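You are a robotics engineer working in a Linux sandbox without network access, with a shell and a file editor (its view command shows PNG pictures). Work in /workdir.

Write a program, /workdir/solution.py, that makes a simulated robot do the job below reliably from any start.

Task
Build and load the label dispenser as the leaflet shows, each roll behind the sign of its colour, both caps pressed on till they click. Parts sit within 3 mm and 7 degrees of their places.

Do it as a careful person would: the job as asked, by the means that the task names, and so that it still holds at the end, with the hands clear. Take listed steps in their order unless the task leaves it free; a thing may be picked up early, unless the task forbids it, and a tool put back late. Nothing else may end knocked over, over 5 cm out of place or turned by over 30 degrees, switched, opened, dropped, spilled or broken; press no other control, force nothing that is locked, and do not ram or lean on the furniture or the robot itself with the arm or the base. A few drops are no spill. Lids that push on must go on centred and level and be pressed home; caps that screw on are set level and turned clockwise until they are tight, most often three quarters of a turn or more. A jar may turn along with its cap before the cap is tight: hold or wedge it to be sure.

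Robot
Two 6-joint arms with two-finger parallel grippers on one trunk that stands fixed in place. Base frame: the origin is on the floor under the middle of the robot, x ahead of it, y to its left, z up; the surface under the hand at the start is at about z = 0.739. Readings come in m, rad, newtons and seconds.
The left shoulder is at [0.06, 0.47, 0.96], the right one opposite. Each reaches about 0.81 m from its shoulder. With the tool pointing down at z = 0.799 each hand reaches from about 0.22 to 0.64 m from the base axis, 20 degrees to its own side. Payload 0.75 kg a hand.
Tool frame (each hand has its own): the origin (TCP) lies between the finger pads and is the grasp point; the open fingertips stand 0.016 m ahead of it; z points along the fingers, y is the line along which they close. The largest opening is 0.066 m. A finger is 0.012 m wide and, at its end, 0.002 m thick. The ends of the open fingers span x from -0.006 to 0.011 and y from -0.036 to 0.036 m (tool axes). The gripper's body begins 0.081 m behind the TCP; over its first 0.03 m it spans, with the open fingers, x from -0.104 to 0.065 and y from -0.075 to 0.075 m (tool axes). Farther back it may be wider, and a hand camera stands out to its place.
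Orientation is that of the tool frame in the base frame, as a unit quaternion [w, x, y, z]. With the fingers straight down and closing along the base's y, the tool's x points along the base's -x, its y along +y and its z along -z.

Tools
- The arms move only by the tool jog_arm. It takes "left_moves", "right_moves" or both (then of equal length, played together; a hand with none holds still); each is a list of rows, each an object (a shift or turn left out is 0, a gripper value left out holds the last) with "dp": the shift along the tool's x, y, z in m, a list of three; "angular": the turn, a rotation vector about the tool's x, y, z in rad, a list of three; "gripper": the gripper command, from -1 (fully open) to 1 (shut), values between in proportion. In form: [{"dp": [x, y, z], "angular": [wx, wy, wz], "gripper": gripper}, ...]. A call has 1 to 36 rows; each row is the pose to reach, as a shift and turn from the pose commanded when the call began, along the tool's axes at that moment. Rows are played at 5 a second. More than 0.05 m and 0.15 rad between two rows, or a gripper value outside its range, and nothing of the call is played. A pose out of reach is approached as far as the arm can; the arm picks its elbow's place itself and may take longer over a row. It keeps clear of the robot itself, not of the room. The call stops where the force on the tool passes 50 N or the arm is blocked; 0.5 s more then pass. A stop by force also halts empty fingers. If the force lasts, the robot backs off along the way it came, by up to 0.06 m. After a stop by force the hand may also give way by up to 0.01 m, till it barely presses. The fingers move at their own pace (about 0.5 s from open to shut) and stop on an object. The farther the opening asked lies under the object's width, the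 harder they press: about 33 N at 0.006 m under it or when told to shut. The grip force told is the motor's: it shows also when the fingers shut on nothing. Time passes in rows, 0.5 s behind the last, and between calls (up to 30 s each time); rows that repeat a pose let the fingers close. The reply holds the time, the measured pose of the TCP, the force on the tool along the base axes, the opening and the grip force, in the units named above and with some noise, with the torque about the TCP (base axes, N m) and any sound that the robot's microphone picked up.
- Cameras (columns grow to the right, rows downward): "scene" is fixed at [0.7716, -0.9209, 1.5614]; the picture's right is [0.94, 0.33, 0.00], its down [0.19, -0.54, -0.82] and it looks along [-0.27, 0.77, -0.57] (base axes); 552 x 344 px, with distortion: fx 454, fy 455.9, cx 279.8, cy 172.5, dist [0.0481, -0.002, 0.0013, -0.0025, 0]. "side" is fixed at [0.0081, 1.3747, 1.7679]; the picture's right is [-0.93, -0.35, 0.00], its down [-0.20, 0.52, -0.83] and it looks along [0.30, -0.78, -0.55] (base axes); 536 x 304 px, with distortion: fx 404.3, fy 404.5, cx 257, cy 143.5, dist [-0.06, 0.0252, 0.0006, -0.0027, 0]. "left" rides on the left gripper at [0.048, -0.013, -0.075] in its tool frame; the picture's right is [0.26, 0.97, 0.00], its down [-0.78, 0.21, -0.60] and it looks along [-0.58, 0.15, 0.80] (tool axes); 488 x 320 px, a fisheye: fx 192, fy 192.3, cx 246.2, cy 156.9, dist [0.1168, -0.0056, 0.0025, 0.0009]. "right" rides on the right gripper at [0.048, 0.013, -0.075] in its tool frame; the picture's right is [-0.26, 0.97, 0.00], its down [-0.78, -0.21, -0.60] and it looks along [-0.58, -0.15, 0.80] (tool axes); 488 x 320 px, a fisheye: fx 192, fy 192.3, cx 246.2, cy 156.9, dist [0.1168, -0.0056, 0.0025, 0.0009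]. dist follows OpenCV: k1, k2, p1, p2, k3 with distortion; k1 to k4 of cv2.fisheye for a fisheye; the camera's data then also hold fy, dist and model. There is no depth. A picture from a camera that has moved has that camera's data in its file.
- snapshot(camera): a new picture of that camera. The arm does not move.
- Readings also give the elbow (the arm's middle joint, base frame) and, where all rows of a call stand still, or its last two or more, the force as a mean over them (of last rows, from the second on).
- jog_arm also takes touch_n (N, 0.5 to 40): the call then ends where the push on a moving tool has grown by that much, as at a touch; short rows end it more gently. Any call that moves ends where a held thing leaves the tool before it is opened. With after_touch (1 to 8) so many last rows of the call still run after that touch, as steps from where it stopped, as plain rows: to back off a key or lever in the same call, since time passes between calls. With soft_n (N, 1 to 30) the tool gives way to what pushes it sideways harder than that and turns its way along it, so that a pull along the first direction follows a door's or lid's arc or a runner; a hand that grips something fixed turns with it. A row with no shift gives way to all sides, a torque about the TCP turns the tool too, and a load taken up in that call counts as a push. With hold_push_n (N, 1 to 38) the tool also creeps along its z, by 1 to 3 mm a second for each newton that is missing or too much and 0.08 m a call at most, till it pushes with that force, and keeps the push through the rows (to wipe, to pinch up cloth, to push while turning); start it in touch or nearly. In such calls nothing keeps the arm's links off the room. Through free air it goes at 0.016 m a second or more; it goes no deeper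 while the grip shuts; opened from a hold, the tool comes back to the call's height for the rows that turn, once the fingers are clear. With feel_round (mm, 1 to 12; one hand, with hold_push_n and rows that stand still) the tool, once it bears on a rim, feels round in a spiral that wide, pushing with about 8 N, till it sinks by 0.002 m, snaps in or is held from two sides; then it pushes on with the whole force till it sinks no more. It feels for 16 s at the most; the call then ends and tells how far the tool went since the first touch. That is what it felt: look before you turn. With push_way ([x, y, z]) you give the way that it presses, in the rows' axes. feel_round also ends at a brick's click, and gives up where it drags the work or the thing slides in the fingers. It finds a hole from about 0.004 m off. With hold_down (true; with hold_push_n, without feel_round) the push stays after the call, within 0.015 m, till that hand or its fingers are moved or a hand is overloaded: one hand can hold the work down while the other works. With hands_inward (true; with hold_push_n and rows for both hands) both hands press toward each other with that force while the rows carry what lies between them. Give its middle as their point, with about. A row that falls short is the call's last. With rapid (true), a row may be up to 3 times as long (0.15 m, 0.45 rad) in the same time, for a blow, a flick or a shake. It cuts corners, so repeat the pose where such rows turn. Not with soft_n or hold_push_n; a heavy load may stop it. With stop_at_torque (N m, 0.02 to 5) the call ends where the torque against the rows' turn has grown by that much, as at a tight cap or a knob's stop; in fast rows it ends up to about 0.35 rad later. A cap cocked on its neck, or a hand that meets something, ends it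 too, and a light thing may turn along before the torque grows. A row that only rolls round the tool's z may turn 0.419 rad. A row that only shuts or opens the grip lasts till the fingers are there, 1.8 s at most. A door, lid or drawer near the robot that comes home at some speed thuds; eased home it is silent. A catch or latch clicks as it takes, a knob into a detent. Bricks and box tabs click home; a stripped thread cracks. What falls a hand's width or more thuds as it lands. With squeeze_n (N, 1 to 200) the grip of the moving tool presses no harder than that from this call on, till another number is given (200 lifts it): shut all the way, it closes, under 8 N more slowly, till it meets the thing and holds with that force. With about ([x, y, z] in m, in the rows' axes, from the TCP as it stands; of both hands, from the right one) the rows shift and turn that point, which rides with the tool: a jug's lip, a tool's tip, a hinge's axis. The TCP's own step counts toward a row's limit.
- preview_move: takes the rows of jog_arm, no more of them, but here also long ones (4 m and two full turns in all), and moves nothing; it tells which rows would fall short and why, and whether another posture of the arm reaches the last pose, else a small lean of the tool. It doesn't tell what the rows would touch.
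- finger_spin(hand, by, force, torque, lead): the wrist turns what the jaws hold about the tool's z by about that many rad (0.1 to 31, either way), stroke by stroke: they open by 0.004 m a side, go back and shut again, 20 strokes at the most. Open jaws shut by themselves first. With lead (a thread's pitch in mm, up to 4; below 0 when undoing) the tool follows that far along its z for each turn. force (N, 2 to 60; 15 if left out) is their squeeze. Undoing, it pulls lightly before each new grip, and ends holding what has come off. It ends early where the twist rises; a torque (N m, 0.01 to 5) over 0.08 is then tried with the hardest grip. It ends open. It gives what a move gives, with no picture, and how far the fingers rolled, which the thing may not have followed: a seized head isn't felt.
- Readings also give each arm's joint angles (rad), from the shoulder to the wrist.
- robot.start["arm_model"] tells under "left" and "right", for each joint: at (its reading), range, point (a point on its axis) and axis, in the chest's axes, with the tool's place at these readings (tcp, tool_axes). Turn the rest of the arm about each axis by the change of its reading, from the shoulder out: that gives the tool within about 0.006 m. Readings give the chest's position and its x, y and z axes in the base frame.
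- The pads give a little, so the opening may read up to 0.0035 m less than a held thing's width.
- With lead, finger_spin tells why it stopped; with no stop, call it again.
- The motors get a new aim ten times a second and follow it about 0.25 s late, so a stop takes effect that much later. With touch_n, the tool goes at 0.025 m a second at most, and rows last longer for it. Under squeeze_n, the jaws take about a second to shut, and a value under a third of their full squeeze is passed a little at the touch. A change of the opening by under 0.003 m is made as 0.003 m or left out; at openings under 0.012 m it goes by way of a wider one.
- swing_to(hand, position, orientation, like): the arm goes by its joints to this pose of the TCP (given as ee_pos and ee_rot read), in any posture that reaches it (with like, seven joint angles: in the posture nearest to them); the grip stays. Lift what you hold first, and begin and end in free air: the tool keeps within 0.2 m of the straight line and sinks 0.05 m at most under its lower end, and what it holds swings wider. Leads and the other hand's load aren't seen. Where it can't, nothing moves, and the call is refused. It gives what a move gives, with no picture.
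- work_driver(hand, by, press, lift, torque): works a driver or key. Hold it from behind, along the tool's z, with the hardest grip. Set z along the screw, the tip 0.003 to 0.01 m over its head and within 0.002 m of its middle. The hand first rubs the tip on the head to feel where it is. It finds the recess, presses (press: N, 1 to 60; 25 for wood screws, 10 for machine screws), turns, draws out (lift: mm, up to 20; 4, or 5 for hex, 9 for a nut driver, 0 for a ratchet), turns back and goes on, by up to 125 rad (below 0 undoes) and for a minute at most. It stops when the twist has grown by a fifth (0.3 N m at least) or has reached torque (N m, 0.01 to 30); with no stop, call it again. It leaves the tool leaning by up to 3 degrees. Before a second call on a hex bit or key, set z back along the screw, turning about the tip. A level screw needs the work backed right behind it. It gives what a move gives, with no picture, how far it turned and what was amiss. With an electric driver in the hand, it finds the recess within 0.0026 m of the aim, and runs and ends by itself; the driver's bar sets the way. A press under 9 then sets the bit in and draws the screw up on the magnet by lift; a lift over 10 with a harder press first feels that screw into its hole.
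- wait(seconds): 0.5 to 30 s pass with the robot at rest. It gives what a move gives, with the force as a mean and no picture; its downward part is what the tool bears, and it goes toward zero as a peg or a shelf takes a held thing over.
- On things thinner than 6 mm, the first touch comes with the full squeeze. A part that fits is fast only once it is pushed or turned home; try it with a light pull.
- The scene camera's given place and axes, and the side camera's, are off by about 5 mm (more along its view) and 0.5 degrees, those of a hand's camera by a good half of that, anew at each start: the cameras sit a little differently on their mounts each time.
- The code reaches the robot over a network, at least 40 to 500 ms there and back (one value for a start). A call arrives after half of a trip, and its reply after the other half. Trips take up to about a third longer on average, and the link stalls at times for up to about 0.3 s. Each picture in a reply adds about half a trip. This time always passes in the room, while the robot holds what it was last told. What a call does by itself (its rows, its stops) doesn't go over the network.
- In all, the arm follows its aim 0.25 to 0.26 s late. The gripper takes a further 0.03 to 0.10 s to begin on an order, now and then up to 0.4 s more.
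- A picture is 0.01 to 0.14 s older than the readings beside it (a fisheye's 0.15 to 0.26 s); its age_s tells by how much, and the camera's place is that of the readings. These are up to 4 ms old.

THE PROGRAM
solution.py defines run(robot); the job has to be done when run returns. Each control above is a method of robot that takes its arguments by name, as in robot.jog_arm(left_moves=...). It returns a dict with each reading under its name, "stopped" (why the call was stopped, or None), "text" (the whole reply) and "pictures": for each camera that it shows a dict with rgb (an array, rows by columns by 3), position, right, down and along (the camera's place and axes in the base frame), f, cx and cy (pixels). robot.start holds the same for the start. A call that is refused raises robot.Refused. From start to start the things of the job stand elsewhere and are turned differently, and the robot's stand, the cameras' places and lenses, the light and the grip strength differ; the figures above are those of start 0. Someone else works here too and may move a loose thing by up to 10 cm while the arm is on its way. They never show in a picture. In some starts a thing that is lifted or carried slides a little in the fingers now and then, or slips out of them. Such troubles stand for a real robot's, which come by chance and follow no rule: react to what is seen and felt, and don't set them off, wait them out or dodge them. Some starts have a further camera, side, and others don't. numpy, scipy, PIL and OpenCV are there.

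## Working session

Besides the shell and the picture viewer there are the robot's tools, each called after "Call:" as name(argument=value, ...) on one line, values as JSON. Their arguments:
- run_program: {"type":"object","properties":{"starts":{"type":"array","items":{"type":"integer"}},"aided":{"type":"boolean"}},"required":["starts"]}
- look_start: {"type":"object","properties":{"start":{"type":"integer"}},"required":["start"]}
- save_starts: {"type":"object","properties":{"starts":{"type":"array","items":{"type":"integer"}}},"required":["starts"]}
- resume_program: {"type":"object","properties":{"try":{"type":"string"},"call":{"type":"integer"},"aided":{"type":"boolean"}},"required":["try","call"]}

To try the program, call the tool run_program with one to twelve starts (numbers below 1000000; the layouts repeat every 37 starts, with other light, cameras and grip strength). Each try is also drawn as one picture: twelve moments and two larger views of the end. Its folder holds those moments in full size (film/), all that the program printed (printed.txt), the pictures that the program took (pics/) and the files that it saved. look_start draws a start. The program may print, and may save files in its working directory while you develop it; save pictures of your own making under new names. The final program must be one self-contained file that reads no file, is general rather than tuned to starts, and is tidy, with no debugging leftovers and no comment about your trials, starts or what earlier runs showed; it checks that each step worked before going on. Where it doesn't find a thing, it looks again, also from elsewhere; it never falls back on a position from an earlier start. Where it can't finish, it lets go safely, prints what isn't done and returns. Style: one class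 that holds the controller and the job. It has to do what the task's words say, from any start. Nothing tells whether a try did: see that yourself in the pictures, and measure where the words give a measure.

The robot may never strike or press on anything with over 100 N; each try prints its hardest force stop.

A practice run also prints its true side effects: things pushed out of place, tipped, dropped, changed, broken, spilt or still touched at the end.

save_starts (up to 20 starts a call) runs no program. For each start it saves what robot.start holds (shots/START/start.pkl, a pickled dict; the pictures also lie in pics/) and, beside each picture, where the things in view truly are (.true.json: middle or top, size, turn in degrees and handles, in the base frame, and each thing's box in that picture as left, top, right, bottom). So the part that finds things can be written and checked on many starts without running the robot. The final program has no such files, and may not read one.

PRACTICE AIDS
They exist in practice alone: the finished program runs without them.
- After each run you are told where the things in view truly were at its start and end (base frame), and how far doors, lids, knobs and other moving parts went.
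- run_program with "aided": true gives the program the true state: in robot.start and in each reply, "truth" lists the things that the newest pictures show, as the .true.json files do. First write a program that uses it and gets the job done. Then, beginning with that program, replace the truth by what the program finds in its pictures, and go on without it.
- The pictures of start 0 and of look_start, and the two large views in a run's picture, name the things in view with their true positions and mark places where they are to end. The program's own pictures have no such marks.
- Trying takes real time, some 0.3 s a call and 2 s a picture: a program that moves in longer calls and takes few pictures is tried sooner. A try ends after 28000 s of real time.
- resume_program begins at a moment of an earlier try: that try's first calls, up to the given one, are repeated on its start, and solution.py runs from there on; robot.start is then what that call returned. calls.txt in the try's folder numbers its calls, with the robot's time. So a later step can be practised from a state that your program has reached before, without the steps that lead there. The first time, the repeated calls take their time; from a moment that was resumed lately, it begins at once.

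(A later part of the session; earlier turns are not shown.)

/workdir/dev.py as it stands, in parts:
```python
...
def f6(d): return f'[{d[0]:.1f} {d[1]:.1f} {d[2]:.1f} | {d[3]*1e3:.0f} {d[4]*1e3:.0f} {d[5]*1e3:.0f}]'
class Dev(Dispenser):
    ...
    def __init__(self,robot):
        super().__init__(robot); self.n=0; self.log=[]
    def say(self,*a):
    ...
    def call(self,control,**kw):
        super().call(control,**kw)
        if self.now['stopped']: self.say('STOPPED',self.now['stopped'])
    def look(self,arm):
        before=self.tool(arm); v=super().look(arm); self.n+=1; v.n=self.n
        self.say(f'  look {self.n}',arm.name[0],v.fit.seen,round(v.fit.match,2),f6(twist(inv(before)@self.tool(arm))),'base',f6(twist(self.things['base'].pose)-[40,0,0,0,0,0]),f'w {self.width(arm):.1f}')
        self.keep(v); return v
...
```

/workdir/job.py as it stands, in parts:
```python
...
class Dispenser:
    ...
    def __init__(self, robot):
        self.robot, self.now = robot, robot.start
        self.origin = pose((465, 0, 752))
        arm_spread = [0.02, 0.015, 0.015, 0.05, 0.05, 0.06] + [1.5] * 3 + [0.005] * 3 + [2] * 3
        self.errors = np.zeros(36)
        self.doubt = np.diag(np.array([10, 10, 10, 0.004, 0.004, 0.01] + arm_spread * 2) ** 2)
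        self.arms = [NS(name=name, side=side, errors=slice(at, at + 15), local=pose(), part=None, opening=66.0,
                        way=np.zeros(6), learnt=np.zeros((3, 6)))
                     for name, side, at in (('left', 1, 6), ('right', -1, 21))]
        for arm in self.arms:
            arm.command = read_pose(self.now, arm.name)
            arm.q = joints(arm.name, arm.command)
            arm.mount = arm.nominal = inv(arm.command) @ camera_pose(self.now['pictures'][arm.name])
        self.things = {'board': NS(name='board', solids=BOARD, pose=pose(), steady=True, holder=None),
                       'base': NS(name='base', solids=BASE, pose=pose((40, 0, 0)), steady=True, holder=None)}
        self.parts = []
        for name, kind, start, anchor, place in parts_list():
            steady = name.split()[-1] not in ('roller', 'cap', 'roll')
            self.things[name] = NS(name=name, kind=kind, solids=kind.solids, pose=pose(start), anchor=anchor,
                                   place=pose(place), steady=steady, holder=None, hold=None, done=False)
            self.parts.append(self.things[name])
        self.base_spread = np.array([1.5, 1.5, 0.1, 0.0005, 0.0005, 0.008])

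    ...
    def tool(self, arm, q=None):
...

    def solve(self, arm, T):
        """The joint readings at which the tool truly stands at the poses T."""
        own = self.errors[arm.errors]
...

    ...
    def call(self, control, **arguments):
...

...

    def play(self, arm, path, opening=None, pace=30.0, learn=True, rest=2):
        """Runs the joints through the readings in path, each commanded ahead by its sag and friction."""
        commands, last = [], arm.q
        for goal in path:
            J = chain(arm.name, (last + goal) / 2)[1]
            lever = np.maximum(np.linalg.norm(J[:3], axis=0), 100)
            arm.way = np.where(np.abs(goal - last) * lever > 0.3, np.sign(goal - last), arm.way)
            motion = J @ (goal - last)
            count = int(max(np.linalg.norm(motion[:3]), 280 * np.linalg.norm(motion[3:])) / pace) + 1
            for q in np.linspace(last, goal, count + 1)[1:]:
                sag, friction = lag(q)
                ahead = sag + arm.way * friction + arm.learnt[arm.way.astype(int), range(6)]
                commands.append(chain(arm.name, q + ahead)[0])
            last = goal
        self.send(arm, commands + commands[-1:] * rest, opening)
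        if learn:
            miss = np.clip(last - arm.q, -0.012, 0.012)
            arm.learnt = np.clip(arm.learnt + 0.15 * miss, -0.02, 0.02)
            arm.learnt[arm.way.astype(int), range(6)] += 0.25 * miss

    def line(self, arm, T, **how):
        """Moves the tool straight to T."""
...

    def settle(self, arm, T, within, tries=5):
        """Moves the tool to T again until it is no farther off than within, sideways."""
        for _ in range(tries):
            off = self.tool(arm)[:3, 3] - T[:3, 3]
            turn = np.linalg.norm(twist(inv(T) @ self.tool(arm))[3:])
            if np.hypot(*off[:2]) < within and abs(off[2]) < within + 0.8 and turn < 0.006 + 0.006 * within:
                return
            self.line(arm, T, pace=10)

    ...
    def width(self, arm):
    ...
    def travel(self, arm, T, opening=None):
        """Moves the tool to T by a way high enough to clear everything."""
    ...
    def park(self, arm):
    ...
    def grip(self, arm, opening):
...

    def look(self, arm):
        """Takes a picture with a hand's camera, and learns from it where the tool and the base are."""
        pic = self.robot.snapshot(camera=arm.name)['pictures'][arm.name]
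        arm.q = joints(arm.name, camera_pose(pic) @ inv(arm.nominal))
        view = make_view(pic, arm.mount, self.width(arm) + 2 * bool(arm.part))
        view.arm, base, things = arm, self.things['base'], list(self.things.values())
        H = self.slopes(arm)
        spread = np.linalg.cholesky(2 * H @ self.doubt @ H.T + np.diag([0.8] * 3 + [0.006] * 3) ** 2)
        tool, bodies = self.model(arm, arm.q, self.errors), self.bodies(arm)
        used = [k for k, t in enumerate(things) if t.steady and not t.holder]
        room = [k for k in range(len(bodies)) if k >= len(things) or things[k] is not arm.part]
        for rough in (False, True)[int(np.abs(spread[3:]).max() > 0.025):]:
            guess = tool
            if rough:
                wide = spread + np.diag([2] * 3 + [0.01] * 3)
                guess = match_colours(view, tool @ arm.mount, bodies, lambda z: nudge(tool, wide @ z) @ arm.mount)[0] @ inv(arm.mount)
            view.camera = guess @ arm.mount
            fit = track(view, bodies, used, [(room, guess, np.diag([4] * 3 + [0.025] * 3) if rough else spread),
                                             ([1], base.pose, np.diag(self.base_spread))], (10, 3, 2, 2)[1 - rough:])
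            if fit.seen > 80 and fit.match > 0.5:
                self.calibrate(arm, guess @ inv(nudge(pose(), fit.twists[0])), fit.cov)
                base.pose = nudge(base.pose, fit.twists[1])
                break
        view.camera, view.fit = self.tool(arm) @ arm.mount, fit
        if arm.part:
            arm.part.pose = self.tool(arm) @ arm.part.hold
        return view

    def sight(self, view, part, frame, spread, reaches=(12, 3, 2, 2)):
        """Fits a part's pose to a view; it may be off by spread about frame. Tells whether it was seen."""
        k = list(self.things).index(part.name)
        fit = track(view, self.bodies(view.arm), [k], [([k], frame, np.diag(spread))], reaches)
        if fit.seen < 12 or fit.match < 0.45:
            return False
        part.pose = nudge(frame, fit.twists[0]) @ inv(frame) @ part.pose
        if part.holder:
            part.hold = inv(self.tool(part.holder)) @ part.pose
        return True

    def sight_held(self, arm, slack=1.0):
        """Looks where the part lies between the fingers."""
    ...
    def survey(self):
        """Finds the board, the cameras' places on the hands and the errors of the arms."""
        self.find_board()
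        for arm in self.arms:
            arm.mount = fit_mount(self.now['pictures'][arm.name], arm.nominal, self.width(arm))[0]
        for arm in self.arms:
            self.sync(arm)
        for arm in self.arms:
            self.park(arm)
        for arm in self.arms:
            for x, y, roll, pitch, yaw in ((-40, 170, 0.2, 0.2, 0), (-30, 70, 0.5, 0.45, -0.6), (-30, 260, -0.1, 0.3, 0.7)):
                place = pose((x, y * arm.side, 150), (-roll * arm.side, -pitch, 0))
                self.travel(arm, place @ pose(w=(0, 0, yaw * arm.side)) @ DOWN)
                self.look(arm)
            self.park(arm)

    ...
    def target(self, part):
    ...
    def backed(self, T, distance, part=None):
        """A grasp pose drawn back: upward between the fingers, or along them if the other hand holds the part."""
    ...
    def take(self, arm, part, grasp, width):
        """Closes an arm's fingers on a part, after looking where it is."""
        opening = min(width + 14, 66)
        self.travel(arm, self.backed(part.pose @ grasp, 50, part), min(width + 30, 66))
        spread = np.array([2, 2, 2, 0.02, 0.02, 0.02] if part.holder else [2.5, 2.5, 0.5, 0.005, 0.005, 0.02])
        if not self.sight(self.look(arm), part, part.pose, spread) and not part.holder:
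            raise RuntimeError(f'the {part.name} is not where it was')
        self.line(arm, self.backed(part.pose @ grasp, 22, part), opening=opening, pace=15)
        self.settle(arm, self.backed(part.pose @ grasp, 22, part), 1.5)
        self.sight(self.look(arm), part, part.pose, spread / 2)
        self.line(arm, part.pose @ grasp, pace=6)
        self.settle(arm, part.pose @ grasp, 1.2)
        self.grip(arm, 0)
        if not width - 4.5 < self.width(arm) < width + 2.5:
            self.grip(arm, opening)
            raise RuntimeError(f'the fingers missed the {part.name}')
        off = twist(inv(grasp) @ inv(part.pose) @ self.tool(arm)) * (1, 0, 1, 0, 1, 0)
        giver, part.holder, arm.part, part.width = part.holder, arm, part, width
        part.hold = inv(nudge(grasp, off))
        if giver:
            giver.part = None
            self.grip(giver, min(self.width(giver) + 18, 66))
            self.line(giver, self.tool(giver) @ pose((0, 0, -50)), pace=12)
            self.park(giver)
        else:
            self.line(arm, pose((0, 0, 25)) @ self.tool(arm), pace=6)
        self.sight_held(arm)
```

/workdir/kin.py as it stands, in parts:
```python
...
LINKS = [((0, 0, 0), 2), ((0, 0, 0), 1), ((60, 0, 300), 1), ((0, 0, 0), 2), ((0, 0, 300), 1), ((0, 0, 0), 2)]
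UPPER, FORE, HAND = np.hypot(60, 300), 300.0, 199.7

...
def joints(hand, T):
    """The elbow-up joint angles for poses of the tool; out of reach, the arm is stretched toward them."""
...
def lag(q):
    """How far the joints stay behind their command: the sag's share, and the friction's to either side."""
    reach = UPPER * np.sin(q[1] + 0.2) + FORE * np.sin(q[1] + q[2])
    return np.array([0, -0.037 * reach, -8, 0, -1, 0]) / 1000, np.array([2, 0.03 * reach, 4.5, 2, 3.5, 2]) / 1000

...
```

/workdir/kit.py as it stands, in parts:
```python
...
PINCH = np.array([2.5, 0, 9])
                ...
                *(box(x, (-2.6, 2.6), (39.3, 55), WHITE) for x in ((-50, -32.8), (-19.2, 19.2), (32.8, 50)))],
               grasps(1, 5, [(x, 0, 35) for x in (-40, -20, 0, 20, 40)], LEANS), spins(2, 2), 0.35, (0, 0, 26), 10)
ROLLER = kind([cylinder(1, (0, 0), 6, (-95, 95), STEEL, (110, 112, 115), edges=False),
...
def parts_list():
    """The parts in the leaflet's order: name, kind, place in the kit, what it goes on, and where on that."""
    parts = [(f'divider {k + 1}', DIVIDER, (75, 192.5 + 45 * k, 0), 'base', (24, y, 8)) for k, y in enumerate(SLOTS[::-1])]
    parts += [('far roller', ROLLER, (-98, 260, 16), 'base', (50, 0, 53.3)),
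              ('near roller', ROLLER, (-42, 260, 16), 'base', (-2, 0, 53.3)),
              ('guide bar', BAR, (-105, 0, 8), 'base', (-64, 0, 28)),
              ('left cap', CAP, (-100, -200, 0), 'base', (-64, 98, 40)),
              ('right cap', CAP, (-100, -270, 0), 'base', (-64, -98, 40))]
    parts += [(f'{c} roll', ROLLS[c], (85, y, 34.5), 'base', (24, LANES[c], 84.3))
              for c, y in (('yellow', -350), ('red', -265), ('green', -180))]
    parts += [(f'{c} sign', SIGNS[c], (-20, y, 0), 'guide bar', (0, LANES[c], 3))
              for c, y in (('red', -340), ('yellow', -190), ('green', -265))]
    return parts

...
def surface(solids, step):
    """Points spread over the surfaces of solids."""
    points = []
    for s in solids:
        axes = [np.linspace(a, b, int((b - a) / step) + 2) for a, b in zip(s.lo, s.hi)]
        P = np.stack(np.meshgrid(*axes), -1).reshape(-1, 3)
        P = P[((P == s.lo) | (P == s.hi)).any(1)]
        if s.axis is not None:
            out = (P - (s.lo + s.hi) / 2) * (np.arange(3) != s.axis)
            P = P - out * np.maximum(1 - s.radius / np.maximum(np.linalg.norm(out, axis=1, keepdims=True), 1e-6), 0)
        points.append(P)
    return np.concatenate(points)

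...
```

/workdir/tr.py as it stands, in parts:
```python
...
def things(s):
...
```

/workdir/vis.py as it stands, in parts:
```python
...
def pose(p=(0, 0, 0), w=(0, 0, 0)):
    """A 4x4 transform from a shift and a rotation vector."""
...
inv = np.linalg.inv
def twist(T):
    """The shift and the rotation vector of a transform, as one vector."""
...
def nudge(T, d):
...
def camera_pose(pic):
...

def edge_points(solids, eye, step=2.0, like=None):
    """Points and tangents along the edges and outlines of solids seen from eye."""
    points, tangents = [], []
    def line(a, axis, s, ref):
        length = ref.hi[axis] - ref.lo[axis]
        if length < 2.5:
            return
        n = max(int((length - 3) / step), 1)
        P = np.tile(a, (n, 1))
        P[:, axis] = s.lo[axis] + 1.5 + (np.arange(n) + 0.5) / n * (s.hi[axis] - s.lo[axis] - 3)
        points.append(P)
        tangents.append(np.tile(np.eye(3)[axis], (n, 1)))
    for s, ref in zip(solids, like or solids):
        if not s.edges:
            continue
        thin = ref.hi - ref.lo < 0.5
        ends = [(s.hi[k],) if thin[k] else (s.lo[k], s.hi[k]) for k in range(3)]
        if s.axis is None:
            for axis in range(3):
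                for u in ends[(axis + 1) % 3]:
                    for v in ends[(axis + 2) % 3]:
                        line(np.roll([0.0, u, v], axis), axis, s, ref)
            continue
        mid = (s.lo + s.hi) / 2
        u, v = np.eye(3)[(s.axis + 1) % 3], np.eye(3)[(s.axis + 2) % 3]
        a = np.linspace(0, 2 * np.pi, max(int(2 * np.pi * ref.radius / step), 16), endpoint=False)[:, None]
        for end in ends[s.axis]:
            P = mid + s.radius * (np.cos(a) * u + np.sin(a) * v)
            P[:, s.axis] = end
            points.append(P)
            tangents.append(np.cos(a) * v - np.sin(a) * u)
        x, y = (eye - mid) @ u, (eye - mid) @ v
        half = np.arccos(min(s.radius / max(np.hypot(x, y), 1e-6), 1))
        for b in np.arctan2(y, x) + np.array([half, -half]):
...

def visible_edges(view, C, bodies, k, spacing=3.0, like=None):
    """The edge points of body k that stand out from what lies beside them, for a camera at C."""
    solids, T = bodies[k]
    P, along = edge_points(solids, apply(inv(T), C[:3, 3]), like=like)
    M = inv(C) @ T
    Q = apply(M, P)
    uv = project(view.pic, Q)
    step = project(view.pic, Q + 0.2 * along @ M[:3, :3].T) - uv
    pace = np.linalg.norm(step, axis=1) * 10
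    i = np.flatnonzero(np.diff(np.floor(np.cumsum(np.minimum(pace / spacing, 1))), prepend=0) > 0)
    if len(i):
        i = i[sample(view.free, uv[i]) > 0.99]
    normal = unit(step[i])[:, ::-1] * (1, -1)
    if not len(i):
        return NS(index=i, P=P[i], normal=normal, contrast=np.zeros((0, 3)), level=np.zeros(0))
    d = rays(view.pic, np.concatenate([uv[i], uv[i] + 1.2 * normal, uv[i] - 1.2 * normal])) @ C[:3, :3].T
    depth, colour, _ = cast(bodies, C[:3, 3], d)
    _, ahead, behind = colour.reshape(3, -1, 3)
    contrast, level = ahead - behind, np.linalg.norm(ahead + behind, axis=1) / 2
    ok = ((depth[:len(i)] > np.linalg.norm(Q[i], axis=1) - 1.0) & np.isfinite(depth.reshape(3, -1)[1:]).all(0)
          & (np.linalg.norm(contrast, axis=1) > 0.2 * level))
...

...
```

```bash
cd /workdir && python3 - <<'E'
import re
s=open('kin.py').read()
s=s.replace("np.array([0, -0.037 * reach, -8, 0, -1, 0]) / 1000, np.array([2, 0.03 * reach, 4.5, 2, 3.5, 2]) / 1000","np.array([0, -0.039 * reach, -7.5, 0, -1, 0]) / 1000, np.array([1.8, 0.028 * reach, 3.3, 0.8, 1, 0.8]) / 1000")
open('kin.py','w').write(s)
s=open('vis.py').read()
s=s.replace("def edge_points(solids, eye, step=2.0, like=None):","def edge_points(solids, eye, step=2.0):")
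s=s.replace("def line(a, axis, s, ref):\n        length = ref.hi[axis] - ref.lo[axis]","def line(a, axis, s):\n        length = s.hi[axis] - s.lo[axis]")
s=s.replace("(np.arange(n) + 0.5) / n * (s.hi[axis] - s.lo[axis] - 3)","(np.arange(n) + 0.5) / n * (length - 3)")
s=s.replace("for s, ref in zip(solids, like or solids):","for s in solids:").replace("thin = ref.hi - ref.lo","thin = s.hi - s.lo").replace("axis, s, ref)","axis, s)").replace("ref.radius","s.radius")
s=s.replace("spacing=3.0, like=None","spacing=3.0").replace(", like=like)",")")
open('vis.py','w').write(s)
s=open('kit.py').read()
s=s.replace("(0, 0, 26), 10)","(0, 0, 26), 12)").replace("(24, y, 8))","(24, y, 6))").replace("53.3","51.3").replace("84.3","82.3")
open('kit.py','w').write(s)
s=open('job.py').read()
s=s.replace("        arm.q = joints(arm.name, camera_pose(pic) @ inv(arm.nominal))\n","")
s=s.replace("arm.mount = arm.nominal = inv","arm.mount = inv").replace("arm.nominal, self.width(arm))[0]","arm.mount, self.width(arm))[0]")
s=s.replace("0.25 * miss","0.2 * miss").replace("0.15 * miss","0.12 * miss")
s=s.replace("""                base.pose = nudge(base.pose, fit.twists[1])
""","""                self.shift(base, nudge(base.pose, fit.twists[1]))
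""")
s=s.replace("""        part.pose = nudge(frame, fit.twists[0]) @ inv(frame) @ part.pose
""","""        self.shift(part, nudge(frame, fit.twists[0]) @ inv(frame) @ part.pose)
""")
s=s.replace("""    def look(self, arm):""","""    def shift(self, thing, T):
        \"\"\"Gives a thing a new pose; what is mounted on it goes along.\"\"\"
        for part in self.parts:
            if part.done and part.anchor == thing.name:
                self.shift(part, T @ inv(thing.pose) @ part.pose)
        thing.pose = T

    def look(self, arm):""")
s=s.replace("def settle(self, arm, T, within, tries=5):","def settle(self, arm, T, within, tries=3):").replace("abs(off[2]) < within + 0.8 and turn < 0.006 + 0.006 * within","abs(off[2]) < within + 1 and turn < 0.008 + 0.006 * within")
s=s.replace("""        giver, part.holder, arm.part, part.width = part.holder, arm, part, width
""","""        giver, part.holder, arm.part, part.width, part.steady = part.holder, arm, part, width, False
""")
s+='''
    def aim(self, arm, slack=1.0):
        """Looks at the held part and at what it goes on."""
        view, part = self.look(arm), arm.part
        if part.anchor != 'base':
            anchor = self.things[part.anchor]
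            self.sight(view, anchor, anchor.pose, [0.6, 0.6, 0.1, 0.001, 0.001, 0.004], (3, 2, 2))
        spread = [2 * slack, 0.3, 2 * slack, 0.008, 0.05 * slack, 0.008]
        return self.sight(view, part, self.tool(arm) @ pose(PINCH), spread)

    def lower(self, arm, goal, aside):
        """Lowers the held part toward goal until something bears it; gives the height that is left."""
        part = arm.part
        height = lambda: part.pose[2, 3] - goal[2, 3]
        level = part.kind.depth + 2
        while True:
            level -= 3.5
            self.line(arm, pose((*aside, level)) @ goal @ inv(part.hold), pace=3, learn=False, rest=1)
            if height() - level > 4.5 or level < -3:
                return height()

    def release(self, arm):
        """Lets go of the held part where it is and draws the fingers away."""
        part = arm.part
        arm.way = np.zeros(6)
        self.play(arm, [arm.q], learn=False)
        arm.part = part.holder = None
        self.grip(arm, min(part.width + 7, 66))
        self.line(arm, self.backed(self.tool(arm), 40), pace=6)

    def put(self, arm, goal):
        """Brings the held part to the pose that goal() gives, trying again while it lands on a rim."""
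        part = arm.part
        depth = part.kind.depth
        above = lambda height, aside=(0, 0): pose((*aside, height)) @ goal() @ inv(part.hold)
        self.travel(arm, above(depth + 30))
        self.aim(arm)
        self.line(arm, above(depth + 12), pace=8)
        for attempt in range(12):
            aside = 0.4 * max(attempt - 2, 0) ** 0.7 * np.array([np.cos(2.4 * attempt), np.sin(2.4 * attempt)])
            self.aim(arm, 0.6)
            self.line(arm, above(depth + 5, aside), pace=5)
            self.settle(arm, above(depth + 4, aside), 0.9)
            if self.lower(arm, goal(), aside) < depth - 4:
                return self.release(arm)
            self.line(arm, above(depth + 10, aside), pace=4)
        raise RuntimeError(f'the {part.name} does not go in')

    def carry(self, part, goal):
        """Takes a part and puts it at the pose that goal() gives; gives the arm that did so."""
        for _ in range(5):
            plan = self.plan(part, goal())
            if plan.cost == np.inf:
                break
            if not part.holder:
                self.park(self.arms[plan.arm.side > 0])
                self.take(plan.arm, part, plan.grasp, plan.width)
            elif plan.taker:
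                self.travel(plan.arm, plan.meeting @ plan.grasp)
                self.sight_held(plan.arm)
                self.take(plan.taker, part, plan.second, plan.second_width)
            else:
                self.put(plan.arm, lambda: goal() @ plan.turn)
                part.pose = goal() @ plan.turn
                return plan.arm
        raise RuntimeError(f'no hand can bring the {part.name} to its place')

    def install(self, part):
        arm = self.carry(part, lambda: self.target(part))
        part.done = self.sight(self.look(arm), part, part.pose, [0.7, 0.7, 2, 0.01, 0.01, 0.01], (3, 2, 2))
'''
open('job.py','w').write(s)
s=open('dev.py').read()
s=s.replace("self.n=0; self.log=[]","self.n=0; self.log=[]; self.calls=0")
s=s.replace("""        super().call(control,**kw)
""","""        self.calls+=1; super().call(control,**kw)
        for l in self.now['text'].split('\\n'):
            if not l.startswith(('t:','left_','right_','chest')) and l.strip(): self.say('TEXT',l[:200])
""").replace("v=super().look(arm); self.n+=1","v=super().look(arm); self.calls+=1; self.n+=1")
s=s.replace("tries=5","tries=3")
s+='''    def lower(self,arm,goal,aside):
        t=[]; line=self.line; part=arm.part
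        def spy(a,T,**k):
            line(a,T,**k); t.append(f"{(T@part.hold)[2,3]-goal[2,3]:.0f}:({part.pose[0,3]-goal[0,3]:.1f} {part.pose[1,3]-goal[1,3]:.1f} {part.pose[2,3]-goal[2,3]:.1f} F{self.now[arm.name+'_wrist_force'][2]:.0f})")
        self.line=spy
        try: return super().lower(arm,goal,aside)
        finally: del self.line; self.say('  LOWER',*t,f6(twist(part.pose@inv(goal)))[-14:])
    def take(self,arm,part,grasp,width):
        super().take(arm,part,grasp,width); self.say('  TOOK',part.name,f'w {self.width(arm):.1f}','slip',f6(twist(inv(part.hold)@inv(grasp))))
    def save(self,tag):
        st={k:v for k,v in self.__dict__.items() if k not in('robot','now')}
        pickle.dump(st,open(f'state_{tag}.pkl','wb')); self.say('SAVED',tag,'call',self.calls)
    @classmethod
    def load(cls,robot,path):
        d=cls.__new__(cls); d.__dict__.update(pickle.load(open(path,'rb'))); d.robot,d.now=robot,robot.start
        for name,kind,*_ in parts_list(): d.things[name].kind,d.things[name].solids=kind,kind.solids
        for name,kind,_,anchor,place in parts_list(): d.things[name].place=pose(place)
        return d
'''
open('dev.py','w').write(s)
E
cat > solution.py <<'E'
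import sys; sys.path.insert(0,'/workdir')
from dev import *
def run(robot):
    d=Dev(robot); d.survey(); d.save('0')
    for k,p in enumerate(d.parts[:7]):
        d.install(p); d.save(k+1)
E
python3 t_plan.py 0 1 2
```

```text
0 [457.  62. 751.] 3
  divider 1    0.3s cost 6.4 l (-20,0) y dir[40. -0.] cam87
  divider 2    0.1s cost 2.1 l (0,0) y dir[19.  0.] cam87
  divider 3    0.0s cost 0.3 l (0,-0) y dir[10. -0.] cam82
  divider 4    0.1s cost 0.2 l (0,0) y dir[10.  0.] cam66
  far roller   0.1s cost 1.0 l (0,0) x dir[0. 0.] cam75
  near roller  0.0s cost 0.3 l (0,0) x dir[0. 0.] cam75
  guide bar    0.1s cost 0.3 l (0,0) x dir[0. 0.] cam75
  left cap     1.9s cost 7.4 l (0,-0) x dir[  8. -32.] cam89
  right cap    2.2s cost 3.1 r (0,0) x dir[0. 0.] cam75
  yellow roll  0.2s cost 5.5 r (-5,0) y dir[10.  0.] cam66 => (-5,0) y dir[-15.  55.] cam6 | (-28,0) y dir[-46. -33.] cam6
  red roll     0.2s cost 7.3 r (0,0) y dir[10.  0.] cam82 => (0,0) y dir[-34.  46.] cam7 | (28,0) y dir[-39. -41.] cam1
  green roll   0.2s cost 7.2 r (0,0) y dir[19.  0.] cam87
  red sign     0.6s cost 7.1 r (0,-13) x dir[ 0. 33.] cam34
  yellow sign  0.3s cost 2.4 r (0,0) x dir[-0. 24.] cam88
  green sign   0.1s cost 0.9 r (0,0) x dir[-0. 15.] cam85
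1 [383. -49. 747.] -5
  divider 1    0.5s cost 8.8 l (-20,0) y dir[24. -0.] cam88 => (-20,0) y dir[-35. -29.] cam60 | (20,-0) y dir[-39.  23.] cam60
  divider 2    0.2s cost 5.8 l (-20,0) y dir[40.  0.] cam87
  divider 3    0.0s cost 1.7 l (0,0) y dir[19.  0.] cam87
  divider 4    0.0s cost 0.2 l (0,-0) y dir[10. -0.] cam82
  far roller   0.1s cost 2.3 l (0,0) x dir[ -0. -10.] cam66
  near roller  0.1s cost 1.1 l (0,0) x dir[  0. -10.] cam82
  guide bar    0.2s cost 0.3 r (0,0) x dir[0. 0.] cam75
  left cap     2.7s cost 4.3 r (0,0) x dir[  0. -10.] cam82
  right cap    2.5s cost 3.2 r (0,0) y dir[0. 0.] cam75
  yellow roll  0.0s cost 0.2 r (0,0) y dir[10.  0.] cam82
  red roll     0.2s cost 4.5 r (0,0) y dir[10.  0.] cam82
  green roll   0.3s cost 2.4 r (0,0) y dir[-0.  0.] cam75
  red sign     0.0s cost 0.4 r (0,0) x dir[-0.  5.] cam79
  yellow sign  0.0s cost 0.0 r (0,0) y dir[0. 0.] cam75
  green sign   0.1s cost 0.1 r (0,0) x dir[0. 0.] cam75
2 [495. -12. 745.] 3
  divider 1    0.5s cost 8.8 l (-20,0) y dir[28. -0.] cam89 => (-20,0) y dir[-36. -25.] cam65 | (20,-0) y dir[-33.  28.] cam65
  divider 2    0.4s cost 6.5 l (-20,0) y dir[24.  0.] cam88 => (-20,0) y dir[-36. -16.] cam74 | (20,-0) y dir[-15.  37.] cam74
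  divider 3    0.0s cost 4.7 l (0,0) y dir[40.  0.] cam87
  divider 4    0.0s cost 1.2 l (0,0) y dir[19.  0.] cam87
  far roller   2.4s cost 15.6 l (0,-18) x dir[0. 0.] cam75 => (0,-18) x dir[  6. -56.] cam49 | (0,9) x dir[ 8. 54.] cam54
  near roller  0.1s cost 2.2 l (0,0) x dir[  0. -10.] cam82
  guide bar    0.4s cost 2.8 r (0,0) x dir[ 0. 15.] cam60
  left cap     1.7s cost 7.4 r (0,0) x dir[  0. -33.] cam89
  right cap    1.9s cost 2.6 r (0,0) x dir[0. 0.] cam75
  yellow roll  0.0s cost 3.8 r (5,0) y dir[19.  0.] cam87
  red roll     0.2s cost 10.2 r (0,0) y dir[10.  0.] cam82 => (0,0) y dir[-15.  55.] cam0 | (-28,0) y dir[-46. -33.] cam6
  green roll   0.1s cost 5.2 r (0,0) y dir[10.  0.] cam82
  red sign     0.1s cost 3.2 r (0,-13) x dir[-0. 28.] cam89
  yellow sign  0.1s cost 1.0 r (0,0) y dir[19.  0.] cam87
  green sign   0.1s cost 0.3 r (0,0) x dir[-0.  5.] cam79
```

Call:
run_program(starts=[0], aided=true)

```text
start 0: the program ran to its end; ended at 449 s after 211 calls; force stops 0; side effects: none; picture: runs/010_start0/film.png
truly, at the start (base frame, m): divider plate middle [0.514, 0.393, 0.779], turned -87.0 degrees; divider plate middle [0.517, 0.348, 0.779], turned -87.0 degrees; divider plate middle [0.519, 0.303, 0.779], turned -87.0 degrees; divider plate middle [0.521, 0.258, 0.779], turned -87.0 degrees; roller middle [0.345, 0.316, 0.767], turned -87.0 degrees; roller middle [0.401, 0.319, 0.767], turned -87.0 degrees; sticker roll middle [0.556, -0.198, 0.786], turned -87.0 degrees; lane sign middle [0.455, -0.279, 0.769], turned -87.0 degrees; sticker roll middle [0.56, -0.283, 0.786], turned -87.0 degrees; lane sign middle [0.447, -0.129, 0.769], turned -87.0 degrees; sticker roll middle [0.551, -0.114, 0.786], turned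 -87.0 degrees; lane sign middle [0.451, -0.204, 0.769], turned -87.0 degrees; guide bar middle [0.352, 0.056, 0.765], turned -87.0 degrees; push cap middle [0.367, -0.143, 0.76], turned -87.0 degrees; push cap middle [0.371, -0.213, 0.76], turned -87.0 degrees; dispenser kit board middle [0.457, 0.062, 0.753], turned -87.0 degrees
truly, at the end (base frame, m): divider plate middle [0.517, 0.154, 0.785], turned -87.0 degrees; divider plate middle [0.52, 0.095, 0.785], turned -87.0 degrees; divider plate middle [0.523, 0.035, 0.785], turned -87.0 degrees; divider plate middle [0.526, -0.025, 0.785], turned -87.0 degrees; roller middle [0.548, 0.065, 0.802], turned -87.0 degrees; roller middle [0.495, 0.061, 0.802], turned -87.0 degrees; sticker roll middle [0.556, -0.199, 0.786], turned -87.0 degrees; lane sign middle [0.455, -0.279, 0.769], turned -87.0 degrees; sticker roll middle [0.56, -0.284, 0.786], turned -87.0 degrees; lane sign middle [0.447, -0.129, 0.769], turned -87.0 degrees; sticker roll middle [0.551, -0.114, 0.786], turned -87.0 degrees; lane sign middle [0.451, -0.204, 0.769], turned -87.0 degrees; guide bar middle [0.434, 0.06, 0.785], turned -87.0 degrees; push cap middle [0.368, -0.143, 0.76], turned -87.0 degrees; push cap middle [0.371, -0.213, 0.76], turned -87.0 degrees; dispenser kit board middle [0.457, 0.062, 0.753], turned -87.0 degrees
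0 -2] w 37.6
412     sight guide bar True 299 0.95 [-0.2 0.1 -0.2 | 1 1 -0] at [-105.3 0.2 7.4 | 3 0 1]
415 TEXT left joints allow a turn about the tool's z of: [5.585, -0.349]
415     settle [0.6 0.2 -0.4 | 4 -2 -1]
416 TEXT left joints allow a turn about the tool's z of: [5.585, -0.349]
419 TEXT left joints allow a turn about the tool's z of: [5.585, -0.349]
419   look 49 l 324 0.91 [0.2 0.6 0.3 | 5 -1 -0] base [-0.3 -0.1 -0.1 | -1 0 -3] w 23.7
419     sight guide bar True 251 0.92 [-0.2 0.1 1.0 | -4 -9 -2] at [-105.7 0.7 28.7 | 18 3 -2]
419   TOOK guide bar w 23.7 slip [0.1 -0.4 0.3 | -8 -4 -2]
419 plan guide bar 0.0s cost 0.0 left at [ 0.1 -0.3  7.3] dir [0.  0.6] cam 74
423 TEXT left joints allow a turn about the tool's z of: [5.411, -0.524]
423   look 50 l 294 0.8 [0.3 -0.8 -0.9 | -1 4 -1] base [0.2 -0.7 -0.1 | -1 0 -0] w 23.7
423     sight guide bar True 254 0.86 [-0.6 -0.0 -0.1 | -1 5 -3] at [-23.2 2.2 79.5 | -6 6 1]
426 TEXT left joints allow a turn about the tool's z of: [5.411, -0.524]
426   look 51 l 328 0.82 [-0.1 0.9 0.2 | 3 -2 -2] base [-0.4 -0.6 -0.1 | -1 0 1] w 23.7
426     sight guide bar True 202 0.86 [0.5 -0.1 -0.4 | 1 1 1] at [-23.4 0.6 59.9 | -1 -0 0]
429 TEXT left joints allow a turn about the tool's z of: [5.411, -0.524]
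429     settle [0.5 0.5 0.3 | 4 -2 -1]
430 TEXT left joints allow a turn about the tool's z of: [5.411, -0.524]
432 TEXT left joints allow a turn about the tool's z of: [5.411, -0.524]
434 TEXT left joints allow a turn about the tool's z of: [5.411, -0.524]
435 TEXT left joints allow a turn about the tool's z of: [5.411, -0.524]
437 TEXT left joints allow a turn about the tool's z of: [5.411, -0.524]
438 TEXT left joints allow a turn about the tool's z of: [5.411, -0.524]
440 TEXT left joints allow a turn about the tool's z of: [5.411, -0.524]
441 TEXT left joints allow a turn about the tool's z of: [5.411, -0.524]
441   LOWER 20:(0.1 -0.1 19.9 F3) 16:(0.4 0.0 16.3 F2) 12:(-0.2 0.8 11.6 F1) 9:(0.1 -0.1 8.5 F0) 6:(0.1 -0.2 4.9 F3) 2:(0.6 0.3 3.6 F4) -2:(0.7 -0.1 0.9 F4) -5:(0.7 -0.1 -0.5 F8) 0.4 | -0 -4 2]
443 TEXT left joints allow a turn about the tool's z of: [5.411, -0.524]
445 TEXT left joints allow a turn about the tool's z of: [5.411, -0.524]
448 TEXT left joints allow a turn about the tool's z of: [5.411, -0.524]
448   look 52 l 494 0.76 [0.1 -0.6 0.1 | -3 0 3] base [0.1 -0.8 -0.1 | -1 0 2] w 30.6
448     sight guide bar True 296 0.94 [1.1 -0.6 -0.3 | 3 2 -0] at [-23.3 -1.2 27.6 | 3 3 1]
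448 SAVED 7 call 211
```

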